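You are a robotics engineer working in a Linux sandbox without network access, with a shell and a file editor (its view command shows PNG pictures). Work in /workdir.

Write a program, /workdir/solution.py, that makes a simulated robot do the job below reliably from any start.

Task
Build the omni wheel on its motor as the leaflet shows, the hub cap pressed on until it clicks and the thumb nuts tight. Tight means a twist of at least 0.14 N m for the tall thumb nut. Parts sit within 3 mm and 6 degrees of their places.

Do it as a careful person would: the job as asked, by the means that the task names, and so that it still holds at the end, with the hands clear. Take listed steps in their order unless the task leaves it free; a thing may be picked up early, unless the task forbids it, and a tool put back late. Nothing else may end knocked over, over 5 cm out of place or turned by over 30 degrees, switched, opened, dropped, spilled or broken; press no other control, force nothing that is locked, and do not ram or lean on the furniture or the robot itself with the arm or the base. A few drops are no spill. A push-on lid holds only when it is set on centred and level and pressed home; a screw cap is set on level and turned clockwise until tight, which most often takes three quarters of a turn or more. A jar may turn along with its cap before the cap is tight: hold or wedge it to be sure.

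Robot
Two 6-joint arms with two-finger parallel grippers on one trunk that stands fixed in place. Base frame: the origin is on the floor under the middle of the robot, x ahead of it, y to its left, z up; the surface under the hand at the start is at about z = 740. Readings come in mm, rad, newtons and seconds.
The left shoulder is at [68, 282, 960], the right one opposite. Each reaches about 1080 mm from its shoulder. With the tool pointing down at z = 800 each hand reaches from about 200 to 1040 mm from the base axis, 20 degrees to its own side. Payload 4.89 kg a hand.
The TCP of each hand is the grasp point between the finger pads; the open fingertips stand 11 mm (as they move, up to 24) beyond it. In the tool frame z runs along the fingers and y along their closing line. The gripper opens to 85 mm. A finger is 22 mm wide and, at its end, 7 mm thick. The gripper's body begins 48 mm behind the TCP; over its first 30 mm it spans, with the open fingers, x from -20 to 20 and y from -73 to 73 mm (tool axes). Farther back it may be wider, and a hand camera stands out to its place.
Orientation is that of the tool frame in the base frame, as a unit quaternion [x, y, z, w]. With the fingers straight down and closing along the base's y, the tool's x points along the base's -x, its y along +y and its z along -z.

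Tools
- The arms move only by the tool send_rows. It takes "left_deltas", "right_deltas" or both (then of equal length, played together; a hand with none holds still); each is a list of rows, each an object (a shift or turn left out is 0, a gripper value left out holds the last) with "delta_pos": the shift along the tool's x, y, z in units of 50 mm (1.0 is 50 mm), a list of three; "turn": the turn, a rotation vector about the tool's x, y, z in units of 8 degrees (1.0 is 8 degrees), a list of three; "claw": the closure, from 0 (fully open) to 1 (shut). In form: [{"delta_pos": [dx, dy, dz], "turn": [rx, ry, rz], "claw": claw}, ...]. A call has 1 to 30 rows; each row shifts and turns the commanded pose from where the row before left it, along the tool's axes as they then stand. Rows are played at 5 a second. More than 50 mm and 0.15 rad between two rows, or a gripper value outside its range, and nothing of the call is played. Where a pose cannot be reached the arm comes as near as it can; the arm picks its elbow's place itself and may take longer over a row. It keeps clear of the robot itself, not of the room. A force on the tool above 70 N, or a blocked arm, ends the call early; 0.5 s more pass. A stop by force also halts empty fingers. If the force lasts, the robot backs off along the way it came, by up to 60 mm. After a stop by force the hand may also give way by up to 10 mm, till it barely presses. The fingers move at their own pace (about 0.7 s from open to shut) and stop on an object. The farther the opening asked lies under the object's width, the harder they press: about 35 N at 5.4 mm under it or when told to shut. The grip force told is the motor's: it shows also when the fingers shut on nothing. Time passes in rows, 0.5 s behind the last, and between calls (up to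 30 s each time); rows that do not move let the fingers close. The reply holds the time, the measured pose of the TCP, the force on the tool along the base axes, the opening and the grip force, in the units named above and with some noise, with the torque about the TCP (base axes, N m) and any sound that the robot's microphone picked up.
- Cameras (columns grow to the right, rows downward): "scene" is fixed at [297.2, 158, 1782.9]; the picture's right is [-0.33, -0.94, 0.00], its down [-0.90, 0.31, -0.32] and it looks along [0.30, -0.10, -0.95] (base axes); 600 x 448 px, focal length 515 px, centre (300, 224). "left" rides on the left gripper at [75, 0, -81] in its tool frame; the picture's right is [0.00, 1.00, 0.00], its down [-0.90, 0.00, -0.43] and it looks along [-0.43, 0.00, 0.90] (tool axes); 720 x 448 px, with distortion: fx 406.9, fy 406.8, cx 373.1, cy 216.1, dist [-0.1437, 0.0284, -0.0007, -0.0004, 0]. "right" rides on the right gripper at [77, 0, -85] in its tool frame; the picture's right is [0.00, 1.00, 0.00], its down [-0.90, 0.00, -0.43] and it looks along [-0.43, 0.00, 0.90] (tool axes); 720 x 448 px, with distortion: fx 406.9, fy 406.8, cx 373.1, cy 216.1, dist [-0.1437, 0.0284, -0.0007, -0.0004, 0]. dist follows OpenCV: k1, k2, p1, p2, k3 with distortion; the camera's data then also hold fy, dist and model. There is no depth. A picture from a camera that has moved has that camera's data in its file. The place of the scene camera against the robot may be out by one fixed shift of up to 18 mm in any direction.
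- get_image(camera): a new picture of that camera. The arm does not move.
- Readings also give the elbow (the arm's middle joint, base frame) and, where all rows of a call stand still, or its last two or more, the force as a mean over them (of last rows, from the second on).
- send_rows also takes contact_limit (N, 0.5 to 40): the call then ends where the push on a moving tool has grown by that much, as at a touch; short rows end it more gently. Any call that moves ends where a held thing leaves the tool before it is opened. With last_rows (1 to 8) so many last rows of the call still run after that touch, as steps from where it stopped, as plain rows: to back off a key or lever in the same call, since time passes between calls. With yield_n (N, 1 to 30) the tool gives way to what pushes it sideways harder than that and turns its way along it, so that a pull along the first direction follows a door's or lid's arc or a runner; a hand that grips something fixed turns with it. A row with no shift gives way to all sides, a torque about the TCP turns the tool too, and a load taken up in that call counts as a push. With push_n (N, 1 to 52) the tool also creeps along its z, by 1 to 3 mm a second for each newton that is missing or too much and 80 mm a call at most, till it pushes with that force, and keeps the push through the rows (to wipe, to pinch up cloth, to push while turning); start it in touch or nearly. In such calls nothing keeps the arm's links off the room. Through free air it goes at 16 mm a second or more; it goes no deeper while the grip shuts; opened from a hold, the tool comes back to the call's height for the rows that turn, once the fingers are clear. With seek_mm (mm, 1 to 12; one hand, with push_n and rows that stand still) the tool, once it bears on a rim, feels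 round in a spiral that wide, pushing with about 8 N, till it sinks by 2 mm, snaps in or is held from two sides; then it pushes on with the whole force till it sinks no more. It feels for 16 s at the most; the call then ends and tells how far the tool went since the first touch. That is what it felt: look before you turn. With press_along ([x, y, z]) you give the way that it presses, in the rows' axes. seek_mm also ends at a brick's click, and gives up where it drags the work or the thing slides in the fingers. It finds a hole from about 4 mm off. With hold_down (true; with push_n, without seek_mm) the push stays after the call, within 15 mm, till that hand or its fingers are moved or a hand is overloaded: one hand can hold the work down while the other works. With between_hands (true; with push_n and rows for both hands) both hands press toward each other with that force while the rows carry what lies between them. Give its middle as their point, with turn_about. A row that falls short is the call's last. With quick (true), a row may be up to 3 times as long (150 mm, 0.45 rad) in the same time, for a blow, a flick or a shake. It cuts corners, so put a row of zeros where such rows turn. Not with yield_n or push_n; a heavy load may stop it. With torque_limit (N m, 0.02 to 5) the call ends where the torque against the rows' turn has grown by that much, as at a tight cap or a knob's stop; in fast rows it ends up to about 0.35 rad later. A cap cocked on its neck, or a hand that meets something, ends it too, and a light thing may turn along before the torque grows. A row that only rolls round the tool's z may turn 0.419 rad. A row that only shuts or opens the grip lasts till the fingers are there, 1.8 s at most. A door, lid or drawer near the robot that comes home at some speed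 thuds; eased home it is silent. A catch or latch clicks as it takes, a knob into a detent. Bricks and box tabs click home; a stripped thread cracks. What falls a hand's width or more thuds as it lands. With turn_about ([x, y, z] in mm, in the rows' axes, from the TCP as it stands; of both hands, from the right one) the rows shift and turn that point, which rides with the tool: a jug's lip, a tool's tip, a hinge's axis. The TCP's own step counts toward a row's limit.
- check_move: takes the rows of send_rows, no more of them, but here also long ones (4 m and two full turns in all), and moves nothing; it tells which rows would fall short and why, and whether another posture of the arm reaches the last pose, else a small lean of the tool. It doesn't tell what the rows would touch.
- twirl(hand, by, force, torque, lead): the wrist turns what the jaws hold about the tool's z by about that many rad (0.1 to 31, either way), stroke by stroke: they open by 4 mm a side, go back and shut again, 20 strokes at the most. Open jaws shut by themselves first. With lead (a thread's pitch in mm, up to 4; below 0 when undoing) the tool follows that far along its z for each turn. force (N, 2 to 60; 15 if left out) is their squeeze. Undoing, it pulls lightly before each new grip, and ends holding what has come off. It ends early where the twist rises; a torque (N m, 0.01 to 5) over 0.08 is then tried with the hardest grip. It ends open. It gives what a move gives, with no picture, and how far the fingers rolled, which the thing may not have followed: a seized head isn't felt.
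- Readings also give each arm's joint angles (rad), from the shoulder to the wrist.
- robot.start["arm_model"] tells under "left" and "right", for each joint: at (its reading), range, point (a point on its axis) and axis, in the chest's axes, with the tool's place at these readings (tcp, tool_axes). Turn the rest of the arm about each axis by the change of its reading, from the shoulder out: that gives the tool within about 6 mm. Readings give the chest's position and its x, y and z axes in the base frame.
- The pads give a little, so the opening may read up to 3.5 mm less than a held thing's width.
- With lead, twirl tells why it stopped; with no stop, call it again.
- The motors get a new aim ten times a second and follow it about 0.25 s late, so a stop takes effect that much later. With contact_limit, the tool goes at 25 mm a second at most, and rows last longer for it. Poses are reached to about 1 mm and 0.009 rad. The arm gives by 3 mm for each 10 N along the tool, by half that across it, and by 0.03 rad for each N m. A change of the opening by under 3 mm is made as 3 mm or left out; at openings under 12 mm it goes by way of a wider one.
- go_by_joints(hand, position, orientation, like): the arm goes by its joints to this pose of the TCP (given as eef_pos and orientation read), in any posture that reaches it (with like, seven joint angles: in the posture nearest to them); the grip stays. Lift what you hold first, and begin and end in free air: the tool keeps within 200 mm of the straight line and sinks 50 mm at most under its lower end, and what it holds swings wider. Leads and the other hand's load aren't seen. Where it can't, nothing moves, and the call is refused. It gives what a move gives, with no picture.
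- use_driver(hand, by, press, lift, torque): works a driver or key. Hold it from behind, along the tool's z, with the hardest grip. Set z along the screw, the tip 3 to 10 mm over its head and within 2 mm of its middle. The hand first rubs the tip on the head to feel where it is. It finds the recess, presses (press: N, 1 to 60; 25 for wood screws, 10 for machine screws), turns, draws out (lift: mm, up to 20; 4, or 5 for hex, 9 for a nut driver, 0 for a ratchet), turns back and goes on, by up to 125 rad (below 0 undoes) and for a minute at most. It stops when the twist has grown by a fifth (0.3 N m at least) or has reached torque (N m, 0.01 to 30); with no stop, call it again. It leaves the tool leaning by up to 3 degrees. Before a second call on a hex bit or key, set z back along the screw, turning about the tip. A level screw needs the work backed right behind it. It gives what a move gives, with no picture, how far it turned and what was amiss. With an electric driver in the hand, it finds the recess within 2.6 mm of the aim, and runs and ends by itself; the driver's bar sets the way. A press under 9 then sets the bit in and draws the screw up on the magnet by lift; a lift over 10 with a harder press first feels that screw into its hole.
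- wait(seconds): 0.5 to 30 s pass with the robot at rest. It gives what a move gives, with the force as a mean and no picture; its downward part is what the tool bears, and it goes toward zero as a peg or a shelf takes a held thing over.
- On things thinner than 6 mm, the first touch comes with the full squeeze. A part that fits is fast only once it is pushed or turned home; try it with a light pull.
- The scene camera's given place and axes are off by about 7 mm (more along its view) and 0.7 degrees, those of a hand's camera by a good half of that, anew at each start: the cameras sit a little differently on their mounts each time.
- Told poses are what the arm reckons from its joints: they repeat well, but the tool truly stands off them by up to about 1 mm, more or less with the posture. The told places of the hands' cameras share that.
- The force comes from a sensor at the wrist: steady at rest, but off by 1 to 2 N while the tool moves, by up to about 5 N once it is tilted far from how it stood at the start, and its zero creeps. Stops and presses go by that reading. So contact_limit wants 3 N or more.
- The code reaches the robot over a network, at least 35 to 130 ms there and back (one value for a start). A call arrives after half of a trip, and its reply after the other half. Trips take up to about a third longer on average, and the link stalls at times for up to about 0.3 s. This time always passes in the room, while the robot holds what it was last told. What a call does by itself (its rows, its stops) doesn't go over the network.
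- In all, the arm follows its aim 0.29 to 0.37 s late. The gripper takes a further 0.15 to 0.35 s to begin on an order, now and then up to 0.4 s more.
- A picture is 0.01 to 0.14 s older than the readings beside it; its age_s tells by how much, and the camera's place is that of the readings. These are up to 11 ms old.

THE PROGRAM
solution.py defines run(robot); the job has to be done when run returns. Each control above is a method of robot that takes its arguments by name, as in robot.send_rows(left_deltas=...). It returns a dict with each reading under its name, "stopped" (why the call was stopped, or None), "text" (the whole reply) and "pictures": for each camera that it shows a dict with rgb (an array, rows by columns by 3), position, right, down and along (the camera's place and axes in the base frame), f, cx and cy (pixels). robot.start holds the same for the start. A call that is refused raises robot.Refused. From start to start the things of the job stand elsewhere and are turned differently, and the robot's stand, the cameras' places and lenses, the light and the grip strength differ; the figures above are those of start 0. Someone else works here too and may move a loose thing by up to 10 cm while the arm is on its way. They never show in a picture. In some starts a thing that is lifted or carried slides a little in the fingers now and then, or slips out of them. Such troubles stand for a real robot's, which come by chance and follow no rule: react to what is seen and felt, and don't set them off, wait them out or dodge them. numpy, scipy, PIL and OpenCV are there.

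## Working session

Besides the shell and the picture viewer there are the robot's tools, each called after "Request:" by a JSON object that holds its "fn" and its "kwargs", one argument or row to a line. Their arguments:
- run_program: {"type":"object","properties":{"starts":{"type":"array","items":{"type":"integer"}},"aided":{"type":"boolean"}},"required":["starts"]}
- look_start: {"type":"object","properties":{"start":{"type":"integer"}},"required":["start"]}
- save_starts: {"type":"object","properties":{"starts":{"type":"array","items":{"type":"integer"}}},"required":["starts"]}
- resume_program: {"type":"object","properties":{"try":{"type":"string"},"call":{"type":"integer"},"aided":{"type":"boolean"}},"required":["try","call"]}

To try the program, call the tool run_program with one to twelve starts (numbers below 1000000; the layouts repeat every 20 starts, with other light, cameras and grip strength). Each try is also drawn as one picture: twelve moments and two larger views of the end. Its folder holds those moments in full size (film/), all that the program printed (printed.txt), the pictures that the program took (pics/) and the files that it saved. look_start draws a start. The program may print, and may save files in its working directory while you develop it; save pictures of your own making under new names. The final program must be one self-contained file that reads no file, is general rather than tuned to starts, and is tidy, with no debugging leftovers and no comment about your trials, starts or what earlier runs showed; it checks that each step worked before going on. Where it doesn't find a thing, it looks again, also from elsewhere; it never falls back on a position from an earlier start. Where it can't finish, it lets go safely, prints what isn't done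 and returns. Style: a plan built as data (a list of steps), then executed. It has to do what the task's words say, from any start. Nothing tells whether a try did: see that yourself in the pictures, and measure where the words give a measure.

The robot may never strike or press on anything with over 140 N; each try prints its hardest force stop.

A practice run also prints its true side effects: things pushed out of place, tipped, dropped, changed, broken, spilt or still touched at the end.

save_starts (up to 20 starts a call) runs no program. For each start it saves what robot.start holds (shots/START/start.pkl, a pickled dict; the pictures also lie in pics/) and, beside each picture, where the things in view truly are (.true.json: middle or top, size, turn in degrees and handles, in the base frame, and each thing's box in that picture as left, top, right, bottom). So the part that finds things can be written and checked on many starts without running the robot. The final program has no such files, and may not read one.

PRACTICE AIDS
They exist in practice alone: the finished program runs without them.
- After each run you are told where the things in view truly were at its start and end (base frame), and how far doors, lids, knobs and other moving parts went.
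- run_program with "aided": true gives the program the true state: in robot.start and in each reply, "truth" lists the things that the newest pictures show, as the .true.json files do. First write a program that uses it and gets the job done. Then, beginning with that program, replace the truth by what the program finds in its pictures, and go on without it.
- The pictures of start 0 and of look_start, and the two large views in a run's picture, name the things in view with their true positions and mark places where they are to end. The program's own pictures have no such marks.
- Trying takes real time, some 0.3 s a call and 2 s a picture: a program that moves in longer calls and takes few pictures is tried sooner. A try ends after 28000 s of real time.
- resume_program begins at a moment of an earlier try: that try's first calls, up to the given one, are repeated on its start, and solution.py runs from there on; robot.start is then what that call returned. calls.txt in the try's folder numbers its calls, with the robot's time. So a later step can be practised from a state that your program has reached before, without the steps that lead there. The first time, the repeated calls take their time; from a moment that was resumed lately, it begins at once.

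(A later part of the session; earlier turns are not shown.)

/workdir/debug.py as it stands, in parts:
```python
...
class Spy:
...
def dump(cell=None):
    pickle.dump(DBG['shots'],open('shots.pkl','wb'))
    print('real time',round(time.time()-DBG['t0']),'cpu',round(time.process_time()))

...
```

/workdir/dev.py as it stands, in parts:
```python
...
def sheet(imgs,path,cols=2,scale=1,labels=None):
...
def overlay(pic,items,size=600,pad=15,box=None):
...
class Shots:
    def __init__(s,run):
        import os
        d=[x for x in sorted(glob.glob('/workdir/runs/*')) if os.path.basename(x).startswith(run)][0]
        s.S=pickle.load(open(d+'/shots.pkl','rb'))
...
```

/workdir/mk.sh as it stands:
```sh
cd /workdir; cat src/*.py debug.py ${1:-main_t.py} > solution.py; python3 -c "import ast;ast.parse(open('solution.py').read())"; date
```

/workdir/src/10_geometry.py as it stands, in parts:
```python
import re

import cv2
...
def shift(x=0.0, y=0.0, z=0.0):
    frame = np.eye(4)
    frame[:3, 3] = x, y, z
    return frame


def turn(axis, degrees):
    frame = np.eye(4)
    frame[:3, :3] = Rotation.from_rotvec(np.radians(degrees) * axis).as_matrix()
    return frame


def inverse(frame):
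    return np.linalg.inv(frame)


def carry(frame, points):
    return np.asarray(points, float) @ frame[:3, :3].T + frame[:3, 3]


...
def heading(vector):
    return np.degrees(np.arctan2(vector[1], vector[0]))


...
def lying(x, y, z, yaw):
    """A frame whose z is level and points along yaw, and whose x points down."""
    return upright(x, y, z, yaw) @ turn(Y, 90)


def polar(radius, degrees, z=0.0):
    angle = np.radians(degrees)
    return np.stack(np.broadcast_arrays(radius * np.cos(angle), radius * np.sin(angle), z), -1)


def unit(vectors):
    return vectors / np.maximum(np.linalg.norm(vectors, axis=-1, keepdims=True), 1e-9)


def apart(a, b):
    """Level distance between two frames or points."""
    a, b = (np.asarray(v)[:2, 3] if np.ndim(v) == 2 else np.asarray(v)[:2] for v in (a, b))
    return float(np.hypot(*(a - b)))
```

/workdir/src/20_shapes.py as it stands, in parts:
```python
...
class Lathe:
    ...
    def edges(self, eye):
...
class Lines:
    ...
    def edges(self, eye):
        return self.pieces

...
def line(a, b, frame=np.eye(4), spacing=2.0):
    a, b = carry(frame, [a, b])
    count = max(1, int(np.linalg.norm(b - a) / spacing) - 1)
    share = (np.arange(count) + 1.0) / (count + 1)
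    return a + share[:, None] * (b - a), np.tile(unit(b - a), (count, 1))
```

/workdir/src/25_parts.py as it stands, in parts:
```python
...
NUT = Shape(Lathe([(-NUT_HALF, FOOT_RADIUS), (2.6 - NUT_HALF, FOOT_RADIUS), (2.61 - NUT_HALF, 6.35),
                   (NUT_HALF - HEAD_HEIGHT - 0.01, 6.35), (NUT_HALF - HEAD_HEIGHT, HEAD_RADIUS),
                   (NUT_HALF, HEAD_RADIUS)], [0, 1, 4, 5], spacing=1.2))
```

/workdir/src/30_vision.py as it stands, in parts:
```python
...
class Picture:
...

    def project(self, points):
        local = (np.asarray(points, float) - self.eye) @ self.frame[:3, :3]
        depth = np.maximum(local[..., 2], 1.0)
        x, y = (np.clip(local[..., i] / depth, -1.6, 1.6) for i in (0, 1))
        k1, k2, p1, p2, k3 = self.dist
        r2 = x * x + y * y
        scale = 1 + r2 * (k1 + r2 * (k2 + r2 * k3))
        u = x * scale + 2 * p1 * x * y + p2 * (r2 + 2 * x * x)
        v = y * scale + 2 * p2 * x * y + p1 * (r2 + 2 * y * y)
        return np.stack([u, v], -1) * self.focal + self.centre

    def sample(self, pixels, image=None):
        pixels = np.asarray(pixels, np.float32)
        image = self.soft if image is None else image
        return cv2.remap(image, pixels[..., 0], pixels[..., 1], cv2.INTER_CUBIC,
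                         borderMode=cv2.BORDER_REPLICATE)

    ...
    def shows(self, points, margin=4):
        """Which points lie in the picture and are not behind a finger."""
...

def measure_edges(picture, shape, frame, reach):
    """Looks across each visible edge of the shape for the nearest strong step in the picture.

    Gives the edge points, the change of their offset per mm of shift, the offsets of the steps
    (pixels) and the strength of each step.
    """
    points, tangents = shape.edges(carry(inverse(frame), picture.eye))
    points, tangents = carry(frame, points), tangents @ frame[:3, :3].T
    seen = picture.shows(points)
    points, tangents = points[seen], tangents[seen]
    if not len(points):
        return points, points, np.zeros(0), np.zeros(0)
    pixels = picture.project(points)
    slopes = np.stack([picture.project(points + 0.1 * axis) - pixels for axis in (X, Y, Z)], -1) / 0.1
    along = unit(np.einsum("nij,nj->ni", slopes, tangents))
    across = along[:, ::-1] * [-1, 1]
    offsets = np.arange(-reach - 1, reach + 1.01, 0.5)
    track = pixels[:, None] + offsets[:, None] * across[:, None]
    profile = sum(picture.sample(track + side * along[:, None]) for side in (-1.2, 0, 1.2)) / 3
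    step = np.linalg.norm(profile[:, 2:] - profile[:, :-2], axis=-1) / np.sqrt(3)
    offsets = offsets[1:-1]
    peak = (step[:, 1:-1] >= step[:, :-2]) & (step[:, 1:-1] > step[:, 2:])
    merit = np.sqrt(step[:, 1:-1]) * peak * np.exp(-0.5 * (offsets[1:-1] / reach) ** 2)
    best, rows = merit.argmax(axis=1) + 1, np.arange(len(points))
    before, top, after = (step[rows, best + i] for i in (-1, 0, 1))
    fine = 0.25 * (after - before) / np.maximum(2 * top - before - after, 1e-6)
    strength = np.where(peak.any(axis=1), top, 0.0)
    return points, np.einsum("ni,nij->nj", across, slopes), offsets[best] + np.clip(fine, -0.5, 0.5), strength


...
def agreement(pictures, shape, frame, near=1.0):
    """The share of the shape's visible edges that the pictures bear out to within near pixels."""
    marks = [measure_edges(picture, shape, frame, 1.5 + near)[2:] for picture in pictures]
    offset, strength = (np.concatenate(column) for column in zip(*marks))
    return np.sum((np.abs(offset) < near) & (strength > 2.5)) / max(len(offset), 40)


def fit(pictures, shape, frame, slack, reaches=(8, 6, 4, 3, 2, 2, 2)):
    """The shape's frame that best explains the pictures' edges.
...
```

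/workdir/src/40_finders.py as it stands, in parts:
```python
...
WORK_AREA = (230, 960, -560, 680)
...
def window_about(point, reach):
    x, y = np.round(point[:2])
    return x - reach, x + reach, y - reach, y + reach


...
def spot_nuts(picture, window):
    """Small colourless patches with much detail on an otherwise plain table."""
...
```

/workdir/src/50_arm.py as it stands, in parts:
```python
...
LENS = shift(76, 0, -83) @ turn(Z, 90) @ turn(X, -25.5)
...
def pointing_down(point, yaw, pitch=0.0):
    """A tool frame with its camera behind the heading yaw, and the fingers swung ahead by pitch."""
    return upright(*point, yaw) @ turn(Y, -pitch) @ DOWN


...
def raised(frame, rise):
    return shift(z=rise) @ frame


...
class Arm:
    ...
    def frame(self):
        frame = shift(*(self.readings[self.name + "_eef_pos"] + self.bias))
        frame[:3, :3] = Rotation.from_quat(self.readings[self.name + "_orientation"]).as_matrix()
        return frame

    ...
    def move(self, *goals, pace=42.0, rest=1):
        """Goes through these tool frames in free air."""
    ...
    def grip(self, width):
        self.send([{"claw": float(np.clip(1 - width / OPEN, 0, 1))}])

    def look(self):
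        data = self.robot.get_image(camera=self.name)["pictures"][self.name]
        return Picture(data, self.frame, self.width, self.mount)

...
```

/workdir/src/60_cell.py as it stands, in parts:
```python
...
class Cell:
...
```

View /workdir/tmp/a.png

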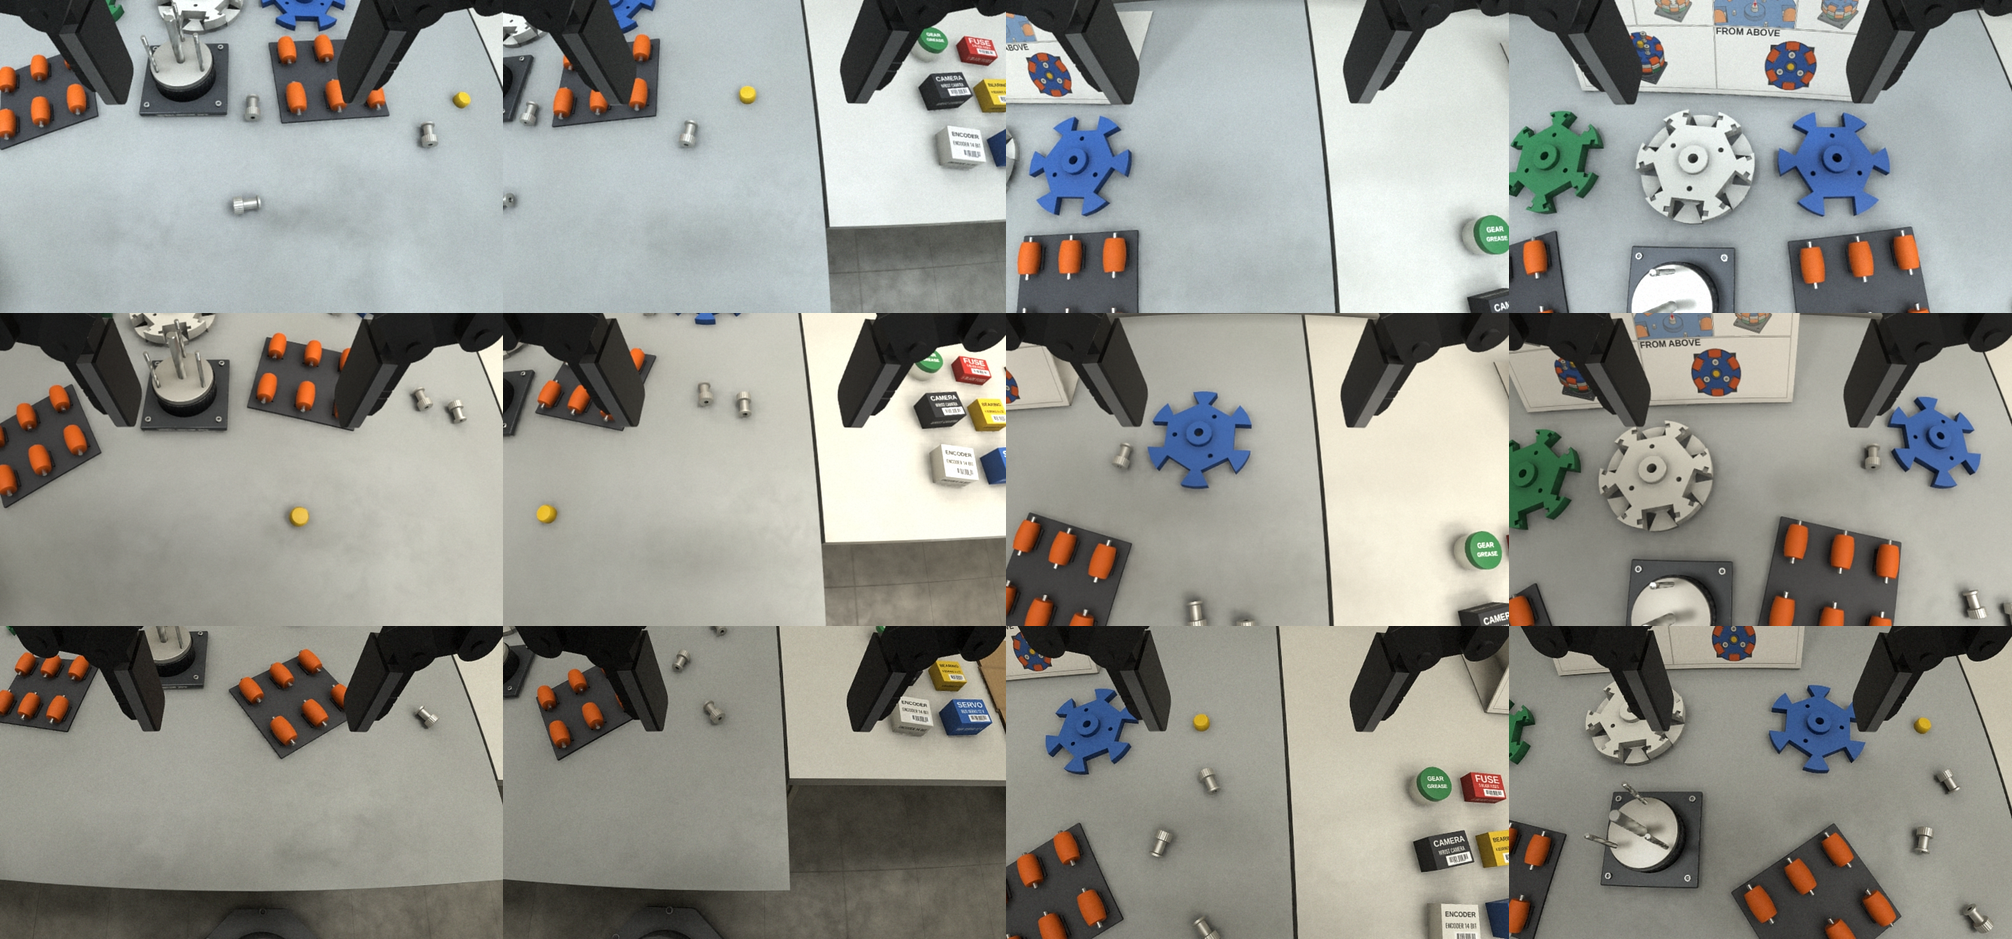

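```bash
cd /workdir && python3 - <<'E'
s=open('dev.py').read()
s=s.replace("d=[x for x in sorted(glob.glob('/workdir/runs/*')) if os.path.basename(x).startswith(run)][0]","d='/workdir/runs/'+run if os.path.isdir('/workdir/runs/'+run) else [x for x in sorted(glob.glob('/workdir/runs/*')) if os.path.basename(x).startswith(run)][0]")
open('dev.py','w').write(s)
s=open('src/30_vision.py').read()
s=s.replace('''    def project(self, points):
        local''','''    @functools.cached_property
    def grain(self):
        """The doubled direction of each sharp edge, as a complex number of size one at the most."""
        across, down = (cv2.Sobel(self.soft, cv2.CV_32F, *order, scale=1 / 8) for order in ((1, 0), (0, 1)))
        doubled = ((across + 1j * down) ** 2).mean(-1)
        size = np.sqrt(np.abs(doubled)) + 1e-3
        sharp = np.maximum(size - 0.8 * cv2.GaussianBlur(size, (0, 0), 2.0), 0)
        return ndimage.gaussian_filter(doubled / size ** 2 * sharp / (sharp + 1.0), 0.6)

    def project(self, points):
        local''')
s=s.replace('''def measure_edges(picture, shape, frame, reach):''','''def seen_edges(picture, shape, frame):
    """The shape's edge points in view, their pixels, the pixels' change per mm, and the edges' directions."""
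    points, tangents = shape.edges(carry(inverse(frame), picture.eye))
    points, tangents = carry(frame, points), tangents @ frame[:3, :3].T
    seen = picture.shows(points)
    points, tangents = points[seen], tangents[seen]
    pixels = picture.project(points)
    slopes = np.stack([picture.project(points + 0.1 * axis) - pixels for axis in (X, Y, Z)], -1) / 0.1
    return points, pixels, slopes, unit(np.einsum("nij,nj->ni", slopes, tangents))


def slide(picture, shape, frame, reach, axes=(X, Y)):
    """Slides the shape by up to reach mm along two axes to where its edges match best; gives the merit too."""
    _, pixels, slopes, along = seen_edges(picture, shape, frame)
    if len(pixels) < 30:
        return 0.0, frame
    plane = np.transpose(axes)
    scale = slopes.mean(0) @ plane
    span = int(min(reach * np.abs(scale).max(), 60)) + 1
    grain = np.pad(picture.grain, span)
    wanted = -(along[:, 0] - 1j * along[:, 1]) ** 2
    merit = sum((grain[v:v + 2 * span + 1, u:u + 2 * span + 1] * way).real
                for (u, v), way in zip(np.round(pixels).astype(int), wanted)) / len(pixels)
    down, across = np.unravel_index(merit.argmax(), merit.shape)
    return merit.max(), shift(*plane @ np.linalg.solve(scale, [across - span, down - span])) @ frame


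def measure_edges(picture, shape, frame, reach):''')
old=s[s.index("    points, tangents = shape.edges(carry(inverse(frame), picture.eye))", s.index("def measure_edges")):s.index("    across = along[:, ::-1]")]
s=s.replace(old,'''    points, pixels, slopes, along = seen_edges(picture, shape, frame)
    if not len(points):
        return points, points, np.zeros(0), np.zeros(0)
''')
open('src/30_vision.py','w').write(s)
s=open('src/10_geometry.py').read().replace("import re\n","import functools\nimport re\n")
open('src/10_geometry.py','w').write(s)
E
cat > t6.py <<'E'
exec(open('dev.py').read())
def nutfit(p,c,reach=12):
    res=sorted([slide(p,NUT,lying(*c,750,y)@turn(Y,-2.7),reach) for y in range(0,360,12)],key=lambda e:-e[0])
    out=[]
    for m,f in res[:4]:
        f=fit([p],NUT,f,(3,3,.3,1,1,8),(3,2,2,2)); out.append((slide(p,NUT,f,0)[0],agreement([p],NUT,f),f,m))
    return sorted(out,key=lambda e:-e[0])
if __name__=='__main__':
  S=Shots('010')
  for i,t in ((2,(842,-300,162)),(3,(422,-114,79)),(4,(503,-305,113))):
    p=S[i]; t0=time.time(); c=min(spot_nuts(p,window_about(np.array(t[:2]),100)),key=lambda c:apart(c,t[:2]))
    print(t,c)
    for m,a,f,m0 in nutfit(p,c): print('   %.2f %.2f %.2f'%(m0,m,a),f[:3,3],round(heading(f[:3,2]),1),round(f[2,2],3))
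    print(time.time()-t0)
  ims=[];lab=[]
  for s in range(1,11):
    S=Shots(f'011_start{s}')
    for i in (11,12,13,14):
        p=S[i]
        for k,c in enumerate(spot_nuts(p,WORK_AREA)):
            m,a,f,m0=nutfit(p,c)[0]
            print(s,i,k,c,'%.2f %.2f'%(m,a),f[:2,3],round(heading(f[:3,2])))
            ims.append(overlay(p,[(NUT,f)],130,pad=8)); lab.append(f'{s} {i} {k} {m:.2f} {a:.2f}')
  sheet(ims,'tmp/a.png',14,labels=lab)
E
python3 t6.py > tmp/o.txt; head -20 tmp/o.txt; wc -l tmp/o.txt
```

```text
(842, -300, 162) [ 839. -298.]
   0.25 0.43 0.84 [ 841.64 -300.09  750.01] 161.6 0.047
   0.25 0.26 0.49 [ 839.64 -298.33  749.99] 156.3 0.041
   0.19 0.19 0.46 [ 839.19 -300.41  749.97] 179.6 0.048
   0.19 0.18 0.54 [ 838.72 -298.72  750.  ] -25.7 0.044
0.17059946060180664
(422, -114, 79) [ 419. -112.]
   0.27 0.46 0.93 [ 421.89 -113.65  749.94] 78.8 0.049
   0.21 0.38 0.80 [ 421.56 -113.59  749.95] 76.9 0.05
   0.18 0.19 0.39 [ 420.28 -123.87  749.99] -96.6 0.047
   0.16 0.16 0.59 [ 422.01 -113.13  749.98] -108.5 0.044
0.15485286712646484
(503, -305, 113) [ 499. -305.]
   0.29 0.42 0.82 [ 503.1  -304.32  750.06] 112.4 0.052
   0.20 0.22 0.51 [ 498.76 -306.42  750.01] 118.8 0.056
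   0.17 0.17 0.42 [ 498.07 -304.01  750.03] -71.0 0.046
   0.16 0.17 0.45 [ 496.39 -303.91  750.  ] -83.6 0.045
0.15335464477539062
1 11 0 [366.  52.] 0.32 0.77 [364.58  51.22] 97
1 11 1 [ 598. -366.] 0.25 0.47 [ 611.47 -384.02] -169
377 tmp/o.txt
```

View /workdir/tmp/a.png

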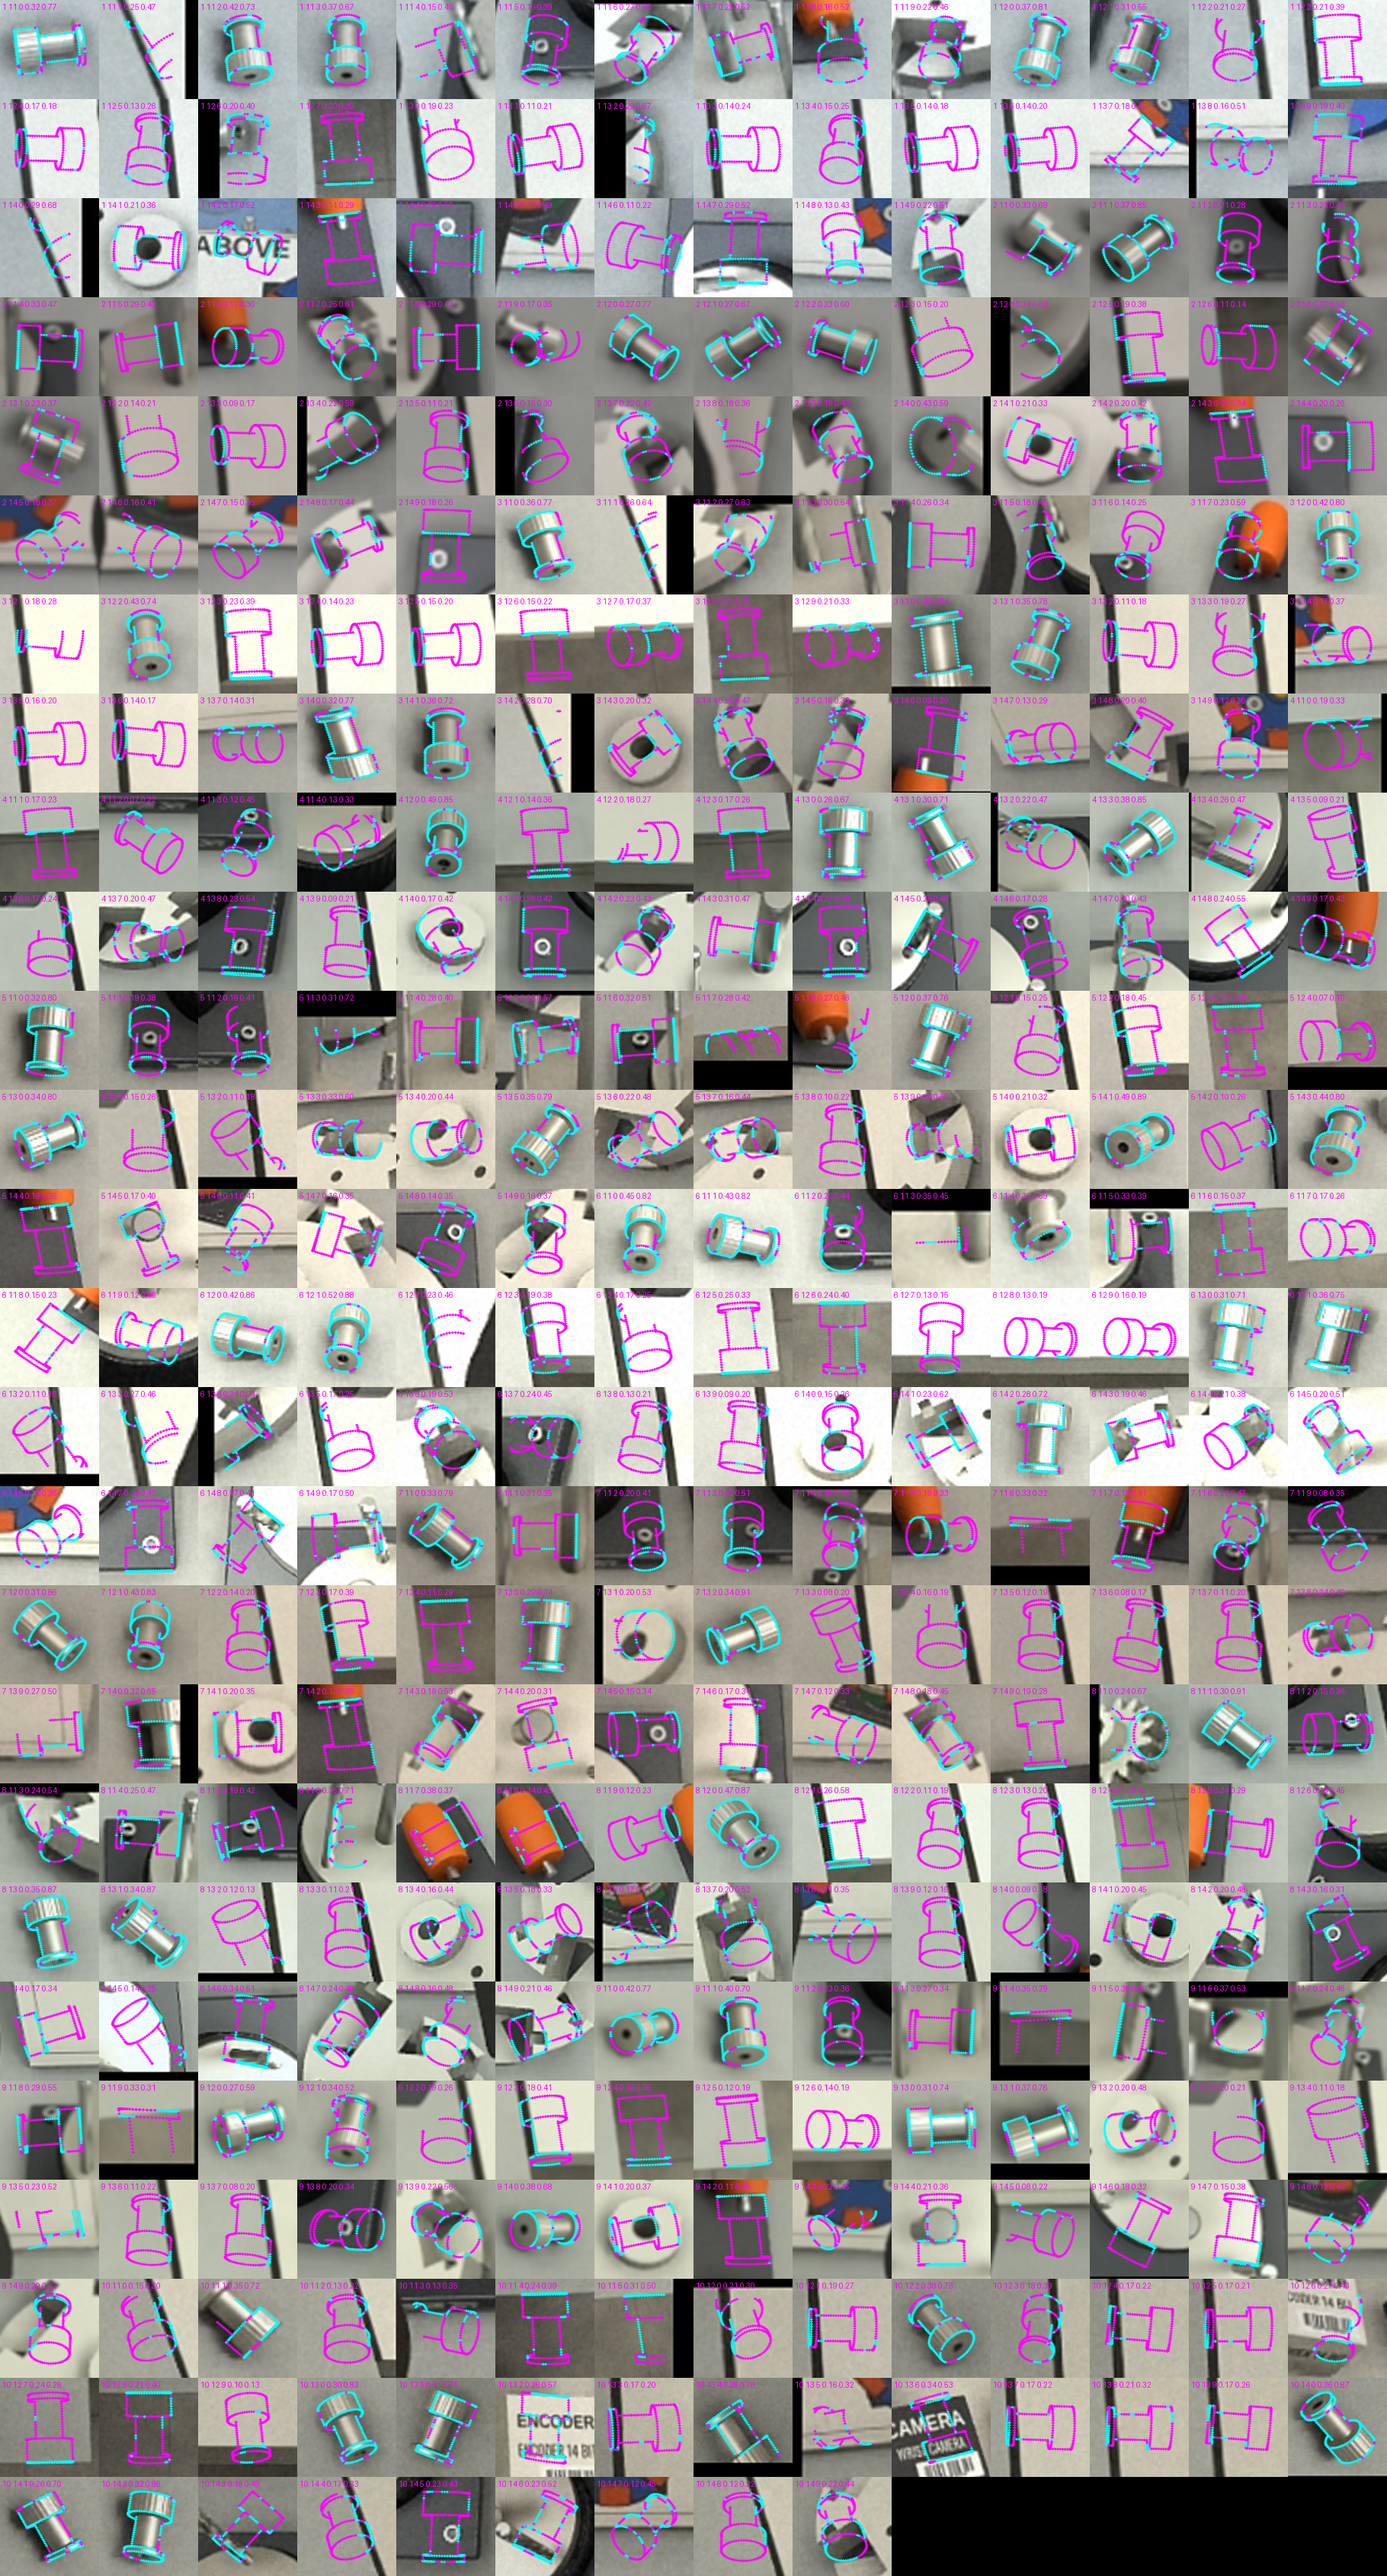

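```bash
cd /workdir && cat > t7.py <<'E'
exec(open('t6.py').read().split("if __name__")[0])
ims=[]
for s in range(1,11):
    S=Shots(f'011_start{s}')
    nuts=[]
    for i in (11,12,13,14):
        p=S[i]
        for c in spot_nuts(p,WORK_AREA):
            m,a,f,m0=nutfit(p,c)[0]
            if a>0.62 and p.shows(f[:3,3]+polar(20,np.arange(0,360,45))).all(): nuts.append((m*a,f))
    out=[]
    for sc,f in sorted(nuts,key=lambda e:-e[0]):
        if all(apart(f,g)>15 for _,g in out): out.append((sc,f))
    mo=[float(v) for v in re.findall(r'motor \[\s*(\S+)\s+(\S+)',open(f'runs/011_start{s}/printed.txt').read())[0]]
    print(s,[(round(sc,2),f[:2,3].round().tolist(),round(heading(f[:3,2])),round(apart(f,mo))) for sc,f in out])
    p=S[0]; r=[]
    for k,c in enumerate(spot_nuts(p,WORK_AREA)):
        m=max(slide(p,NUT,lying(*c,750,y),8)[0] for y in range(0,360,20))
        r.append(('%s%.2f'%('*' if any(apart(c,f)<35 for _,f in out) else '',m)))
    print('    scene',r)
    im=p.rgb.copy()
    for c in spot_nuts(p,WORK_AREA): cv2.circle(im,tuple(p.project(np.r_[c,750]).astype(int)),12,(255,0,255),1)
    ims.append(im)
sheet(ims,'tmp/a.png',3,1)
E
python3 t7.py
```

```text
1 [(np.float64(0.31), [464.0, -207.0], 172, 360), (np.float64(0.25), [502.0, 43.0], 180, 113), (np.float64(0.25), [365.0, 51.0], 97, 212)]
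    scene ['0.22', '0.23', '*0.15', '0.15', '0.15', '*0.16', '*0.21', '0.20', '0.18', '0.10']
2 [(np.float64(0.32), [349.0, -98.0], 122, 279), (np.float64(0.2), [579.0, -277.0], 49, 369)]
    scene ['0.24', '0.23', '0.15', '0.18', '*0.16', '0.16', '*0.24', '0.25', '0.23', '0.19']
3 [(np.float64(0.33), [535.0, -281.0], 4, 420), (np.float64(0.32), [555.0, -223.0], -171, 361), (np.float64(0.28), [753.0, -112.0], 170, 319)]
    scene ['0.23', '*0.13', '*0.14', '0.25', '0.18', '0.21', '0.25', '*0.26', '0.14', '0.17']
4 [(np.float64(0.41), [668.0, -313.0], -6, 355), (np.float64(0.32), [737.0, -379.0], -54, 421), (np.float64(0.21), [611.0, -381.0], -155, 431)]
    scene ['0.28', '0.26', '*0.22', '*0.14', '*0.23', '0.12', '0.16', '0.22', '0.19', '0.16']
5 [(np.float64(0.43), [811.0, -318.0], 115, 413), (np.float64(0.36), [787.0, -263.0], 146, 354), (np.float64(0.28), [383.0, -144.0], -15, 289)]
    scene ['0.22', '0.22', '0.24', '*0.12', '0.14', '0.19', '0.16', '0.22', '*0.34', '*0.26']
6 [(np.float64(0.46), [630.0, -340.0], -12, 431), (np.float64(0.37), [636.0, -3.0], -8, 95), (np.float64(0.36), [434.0, -123.0], 78, 306)]
    scene ['0.24', '0.28', '0.17', '0.18', '*0.19', '*0.16', '*0.22', '0.25', '0.20', '0.11']
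7 [(np.float64(0.35), [634.0, -295.0], -6, 336), (np.float64(0.31), [695.0, -392.0], -70, 442), (np.float64(0.26), [404.0, -195.0], 50, 309)]
    scene ['0.24', '0.23', '0.24', '*0.17', '0.19', '0.16', '*0.19', '0.18', '*0.21', '0.21']
8 [(np.float64(0.41), [431.0, 5.0], 50, 125), (np.float64(0.3), [727.0, -348.0], 9, 378), (np.float64(0.3), [626.0, -435.0], 49, 431)]
    scene ['0.25', '0.25', '0.26', '*0.14', '*0.14', '0.14', '0.18', '*0.16', '0.20', '0.20']
9 [(np.float64(0.32), [556.0, -318.0], 107, 360), (np.float64(0.28), [479.0, -241.0], 168, 307), (np.float64(0.26), [811.0, -266.0], 97, 367)]
    scene ['0.24', '0.24', '0.23', '0.15', '0.21', '0.23', '0.17', '*0.20', '0.24', '0.24']
10 [(np.float64(0.31), [543.0, -225.0], -143, 430), (np.float64(0.28), [646.0, -165.0], -19, 355), (np.float64(0.25), [730.0, -225.0], 25, 422)]
    scene ['*0.17', '*0.19', '0.20', '*0.16', '0.16', '0.20', '0.20', '0.19', '0.11', '0.10']
```

View /workdir/tmp/a.png

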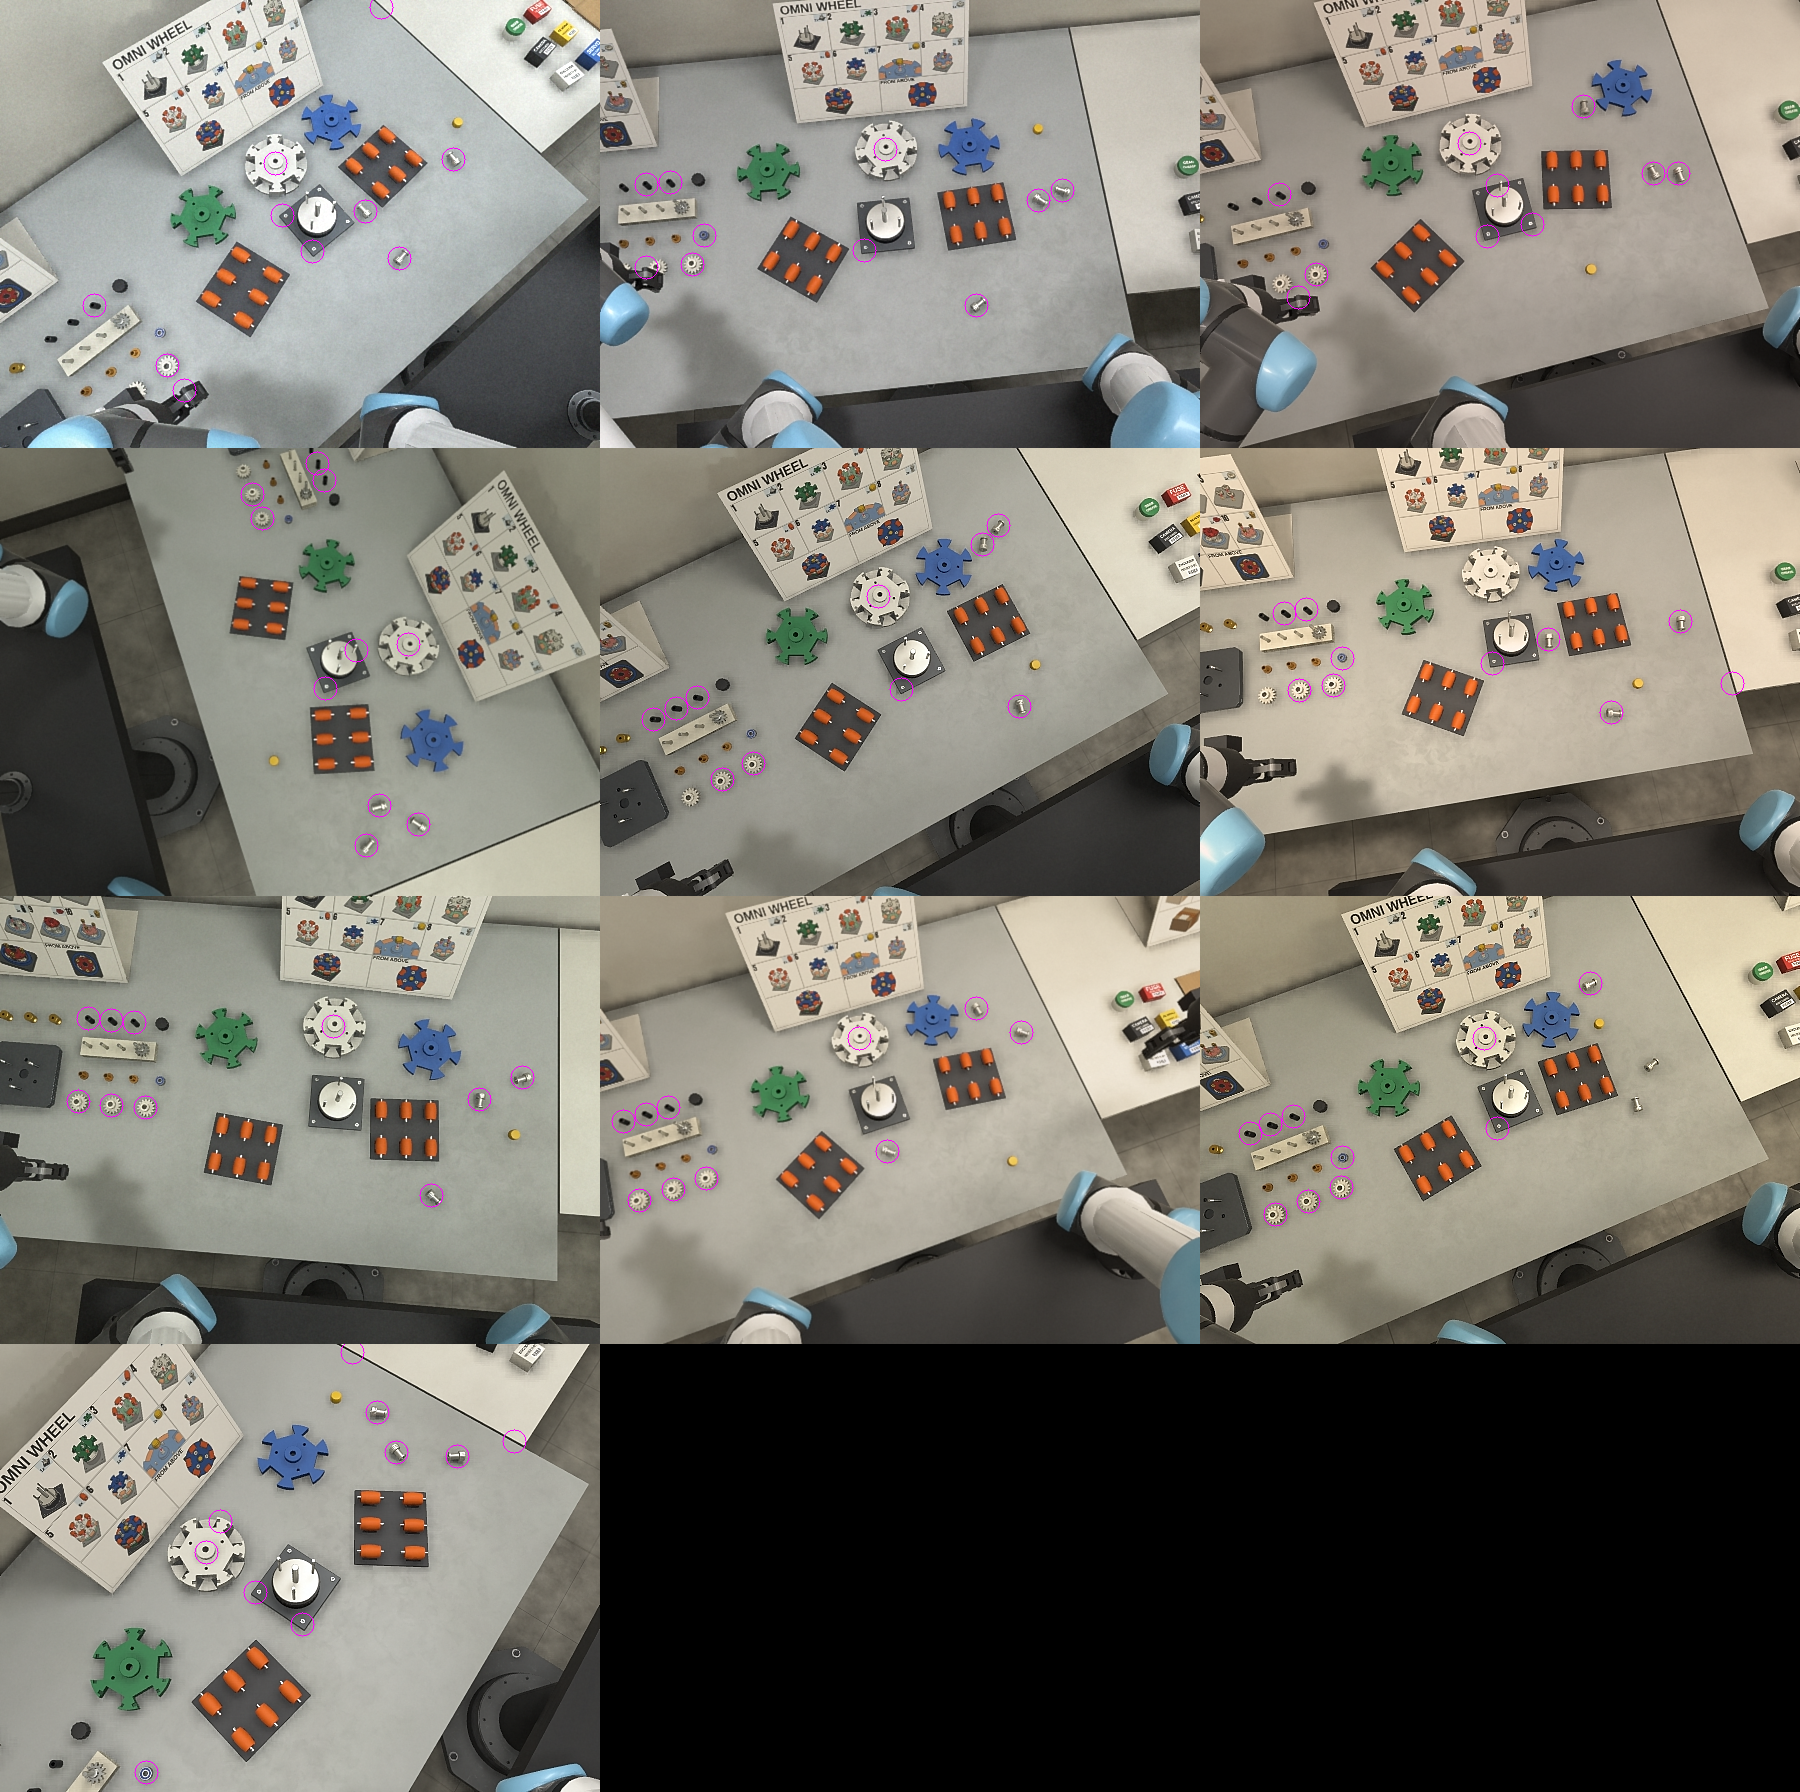

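```bash
cd /workdir && cat > main_d.py <<'E'
def run(robot):
    cell = Cell(Spy(robot)); L,R=cell.arms; M=[]
    try:
        g=pointing_down((0,0,0),90,64.5); g[:3,3]=np.array([520,230,1060])-carry(g@LENS,430*Z)
        R.move(raised(R.aim,60),g)
        for yaw,w in ((0,36),(-90,36),(-90,85),(-90,50)):
            L.move(pointing_down((520,230,960),yaw)); L.grip(w); L.move(L.aim); R.look(); M.append(L.frame)
    except Exception: print(traceback.format_exc())
    pickle.dump(M,open('meta.pkl','wb'))
    dump()
E
sh mk.sh main_d.py
```

```text
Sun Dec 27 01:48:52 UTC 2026
```

Request:
{"fn": "run_program", "kwargs": {
  "starts": [0],
  "aided": true
}}

```text
start 0: the program ran to its end; ended at 24 s after 17 calls; force stops 0; side effects: none; picture: runs/012_start0/film.png
truly, at the start (base frame, mm): wheel disc middle [720.0, 260.0, 753.0], turned -74.0 degrees; wheel disc middle [771.0, 60.0, 758.0], turned -170.0 degrees; wheel disc middle [793.0, -162.0, 750.0], turned 180.0 degrees; wheel roller middle [420.0, 277.0, 758.0], turned 124.0 degrees; wheel roller middle [452.0, 229.0, 758.0], turned 124.0 degrees; wheel roller middle [484.0, 182.0, 758.0], turned 124.0 degrees; wheel roller middle [490.0, 324.0, 758.0], turned 124.0 degrees; wheel roller middle [522.0, 277.0, 758.0], turned 124.0 degrees; wheel roller middle [554.0, 229.0, 758.0], turned 124.0 degrees; wheel roller middle [566.0, -119.0, 758.0], turned 87.0 degrees; wheel roller middle [564.0, -176.0, 758.0], turned 87.0 degrees; wheel roller middle [561.0, -233.0, 758.0], turned 87.0 degrees; wheel roller middle [650.0, -122.0, 758.0], turned 87.0 degrees; wheel roller middle [647.0, -179.0, 758.0], turned 87.0 degrees; wheel roller middle [645.0, -236.0, 758.0], turned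 87.0 degrees; hub cap middle [776.0, -325.0, 747.0], turned 1.0 degrees
truly, at the end (base frame, mm): wheel disc middle [720.0, 260.0, 753.0], turned -74.0 degrees; wheel disc middle [771.0, 60.0, 758.0], turned -170.0 degrees; wheel disc middle [793.0, -162.0, 750.0], turned 180.0 degrees; wheel roller middle [420.0, 277.0, 758.0], turned 124.0 degrees; wheel roller middle [452.0, 229.0, 758.0], turned 124.0 degrees; wheel roller middle [484.0, 182.0, 758.0], turned 124.0 degrees; wheel roller middle [490.0, 324.0, 758.0], turned 124.0 degrees; wheel roller middle [522.0, 277.0, 758.0], turned 124.0 degrees; wheel roller middle [554.0, 229.0, 758.0], turned 124.0 degrees; wheel roller middle [566.0, -119.0, 758.0], turned 87.0 degrees; wheel roller middle [564.0, -176.0, 758.0], turned 87.0 degrees; wheel roller middle [561.0, -233.0, 758.0], turned 87.0 degrees; wheel roller middle [650.0, -122.0, 758.0], turned 87.0 degrees; wheel roller middle [647.0, -179.0, 758.0], turned 87.0 degrees; wheel roller middle [645.0, -236.0, 758.0], turned 87.0 degrees; hub cap middle [776.0, -325.0, 747.0], turned 1.0 degrees
real time 31 cpu 0
```

```bash
cd /workdir && cat > t5.py <<'E'
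exec(open('dev.py').read())
S=Shots('012'); M=pickle.load(open('runs/012_start0/meta.pkl','rb'))
ims=[]
for i,T in enumerate(M):
    p=S[i]; ax=X if i==0 else Y
    a,b=np.meshgrid(np.arange(-130,130,0.5),np.arange(-330,40,0.5))
    P=carry(T,a[...,None]*ax+b[...,None]*Z)
    im=np.clip(255*(p.sample(p.project(P),p.rgb)/255).clip(0,1)**0.6,0,255).astype(np.uint8).copy()
    for v in range(-120,130,20):
        cv2.line(im,(int((v+130)*2),0),(int((v+130)*2),740),(255,0,0) if v==0 else (0,200,255),1); cv2.putText(im,str(v),(int((v+130)*2)-12,735),0,0.35,(255,0,0))
    for v in range(-320,40,20):
        cv2.line(im,(0,int((v+330)*2)),(520,int((v+330)*2)),(255,0,0) if v==0 else (0,200,255),1); cv2.putText(im,str(v),(0,int((v+330)*2)),0,0.35,(255,0,0))
    ims.append(im)
sheet(ims,'tmp/a.png',4,1)
E
python3 t5.py
```

```text
(no output)
```

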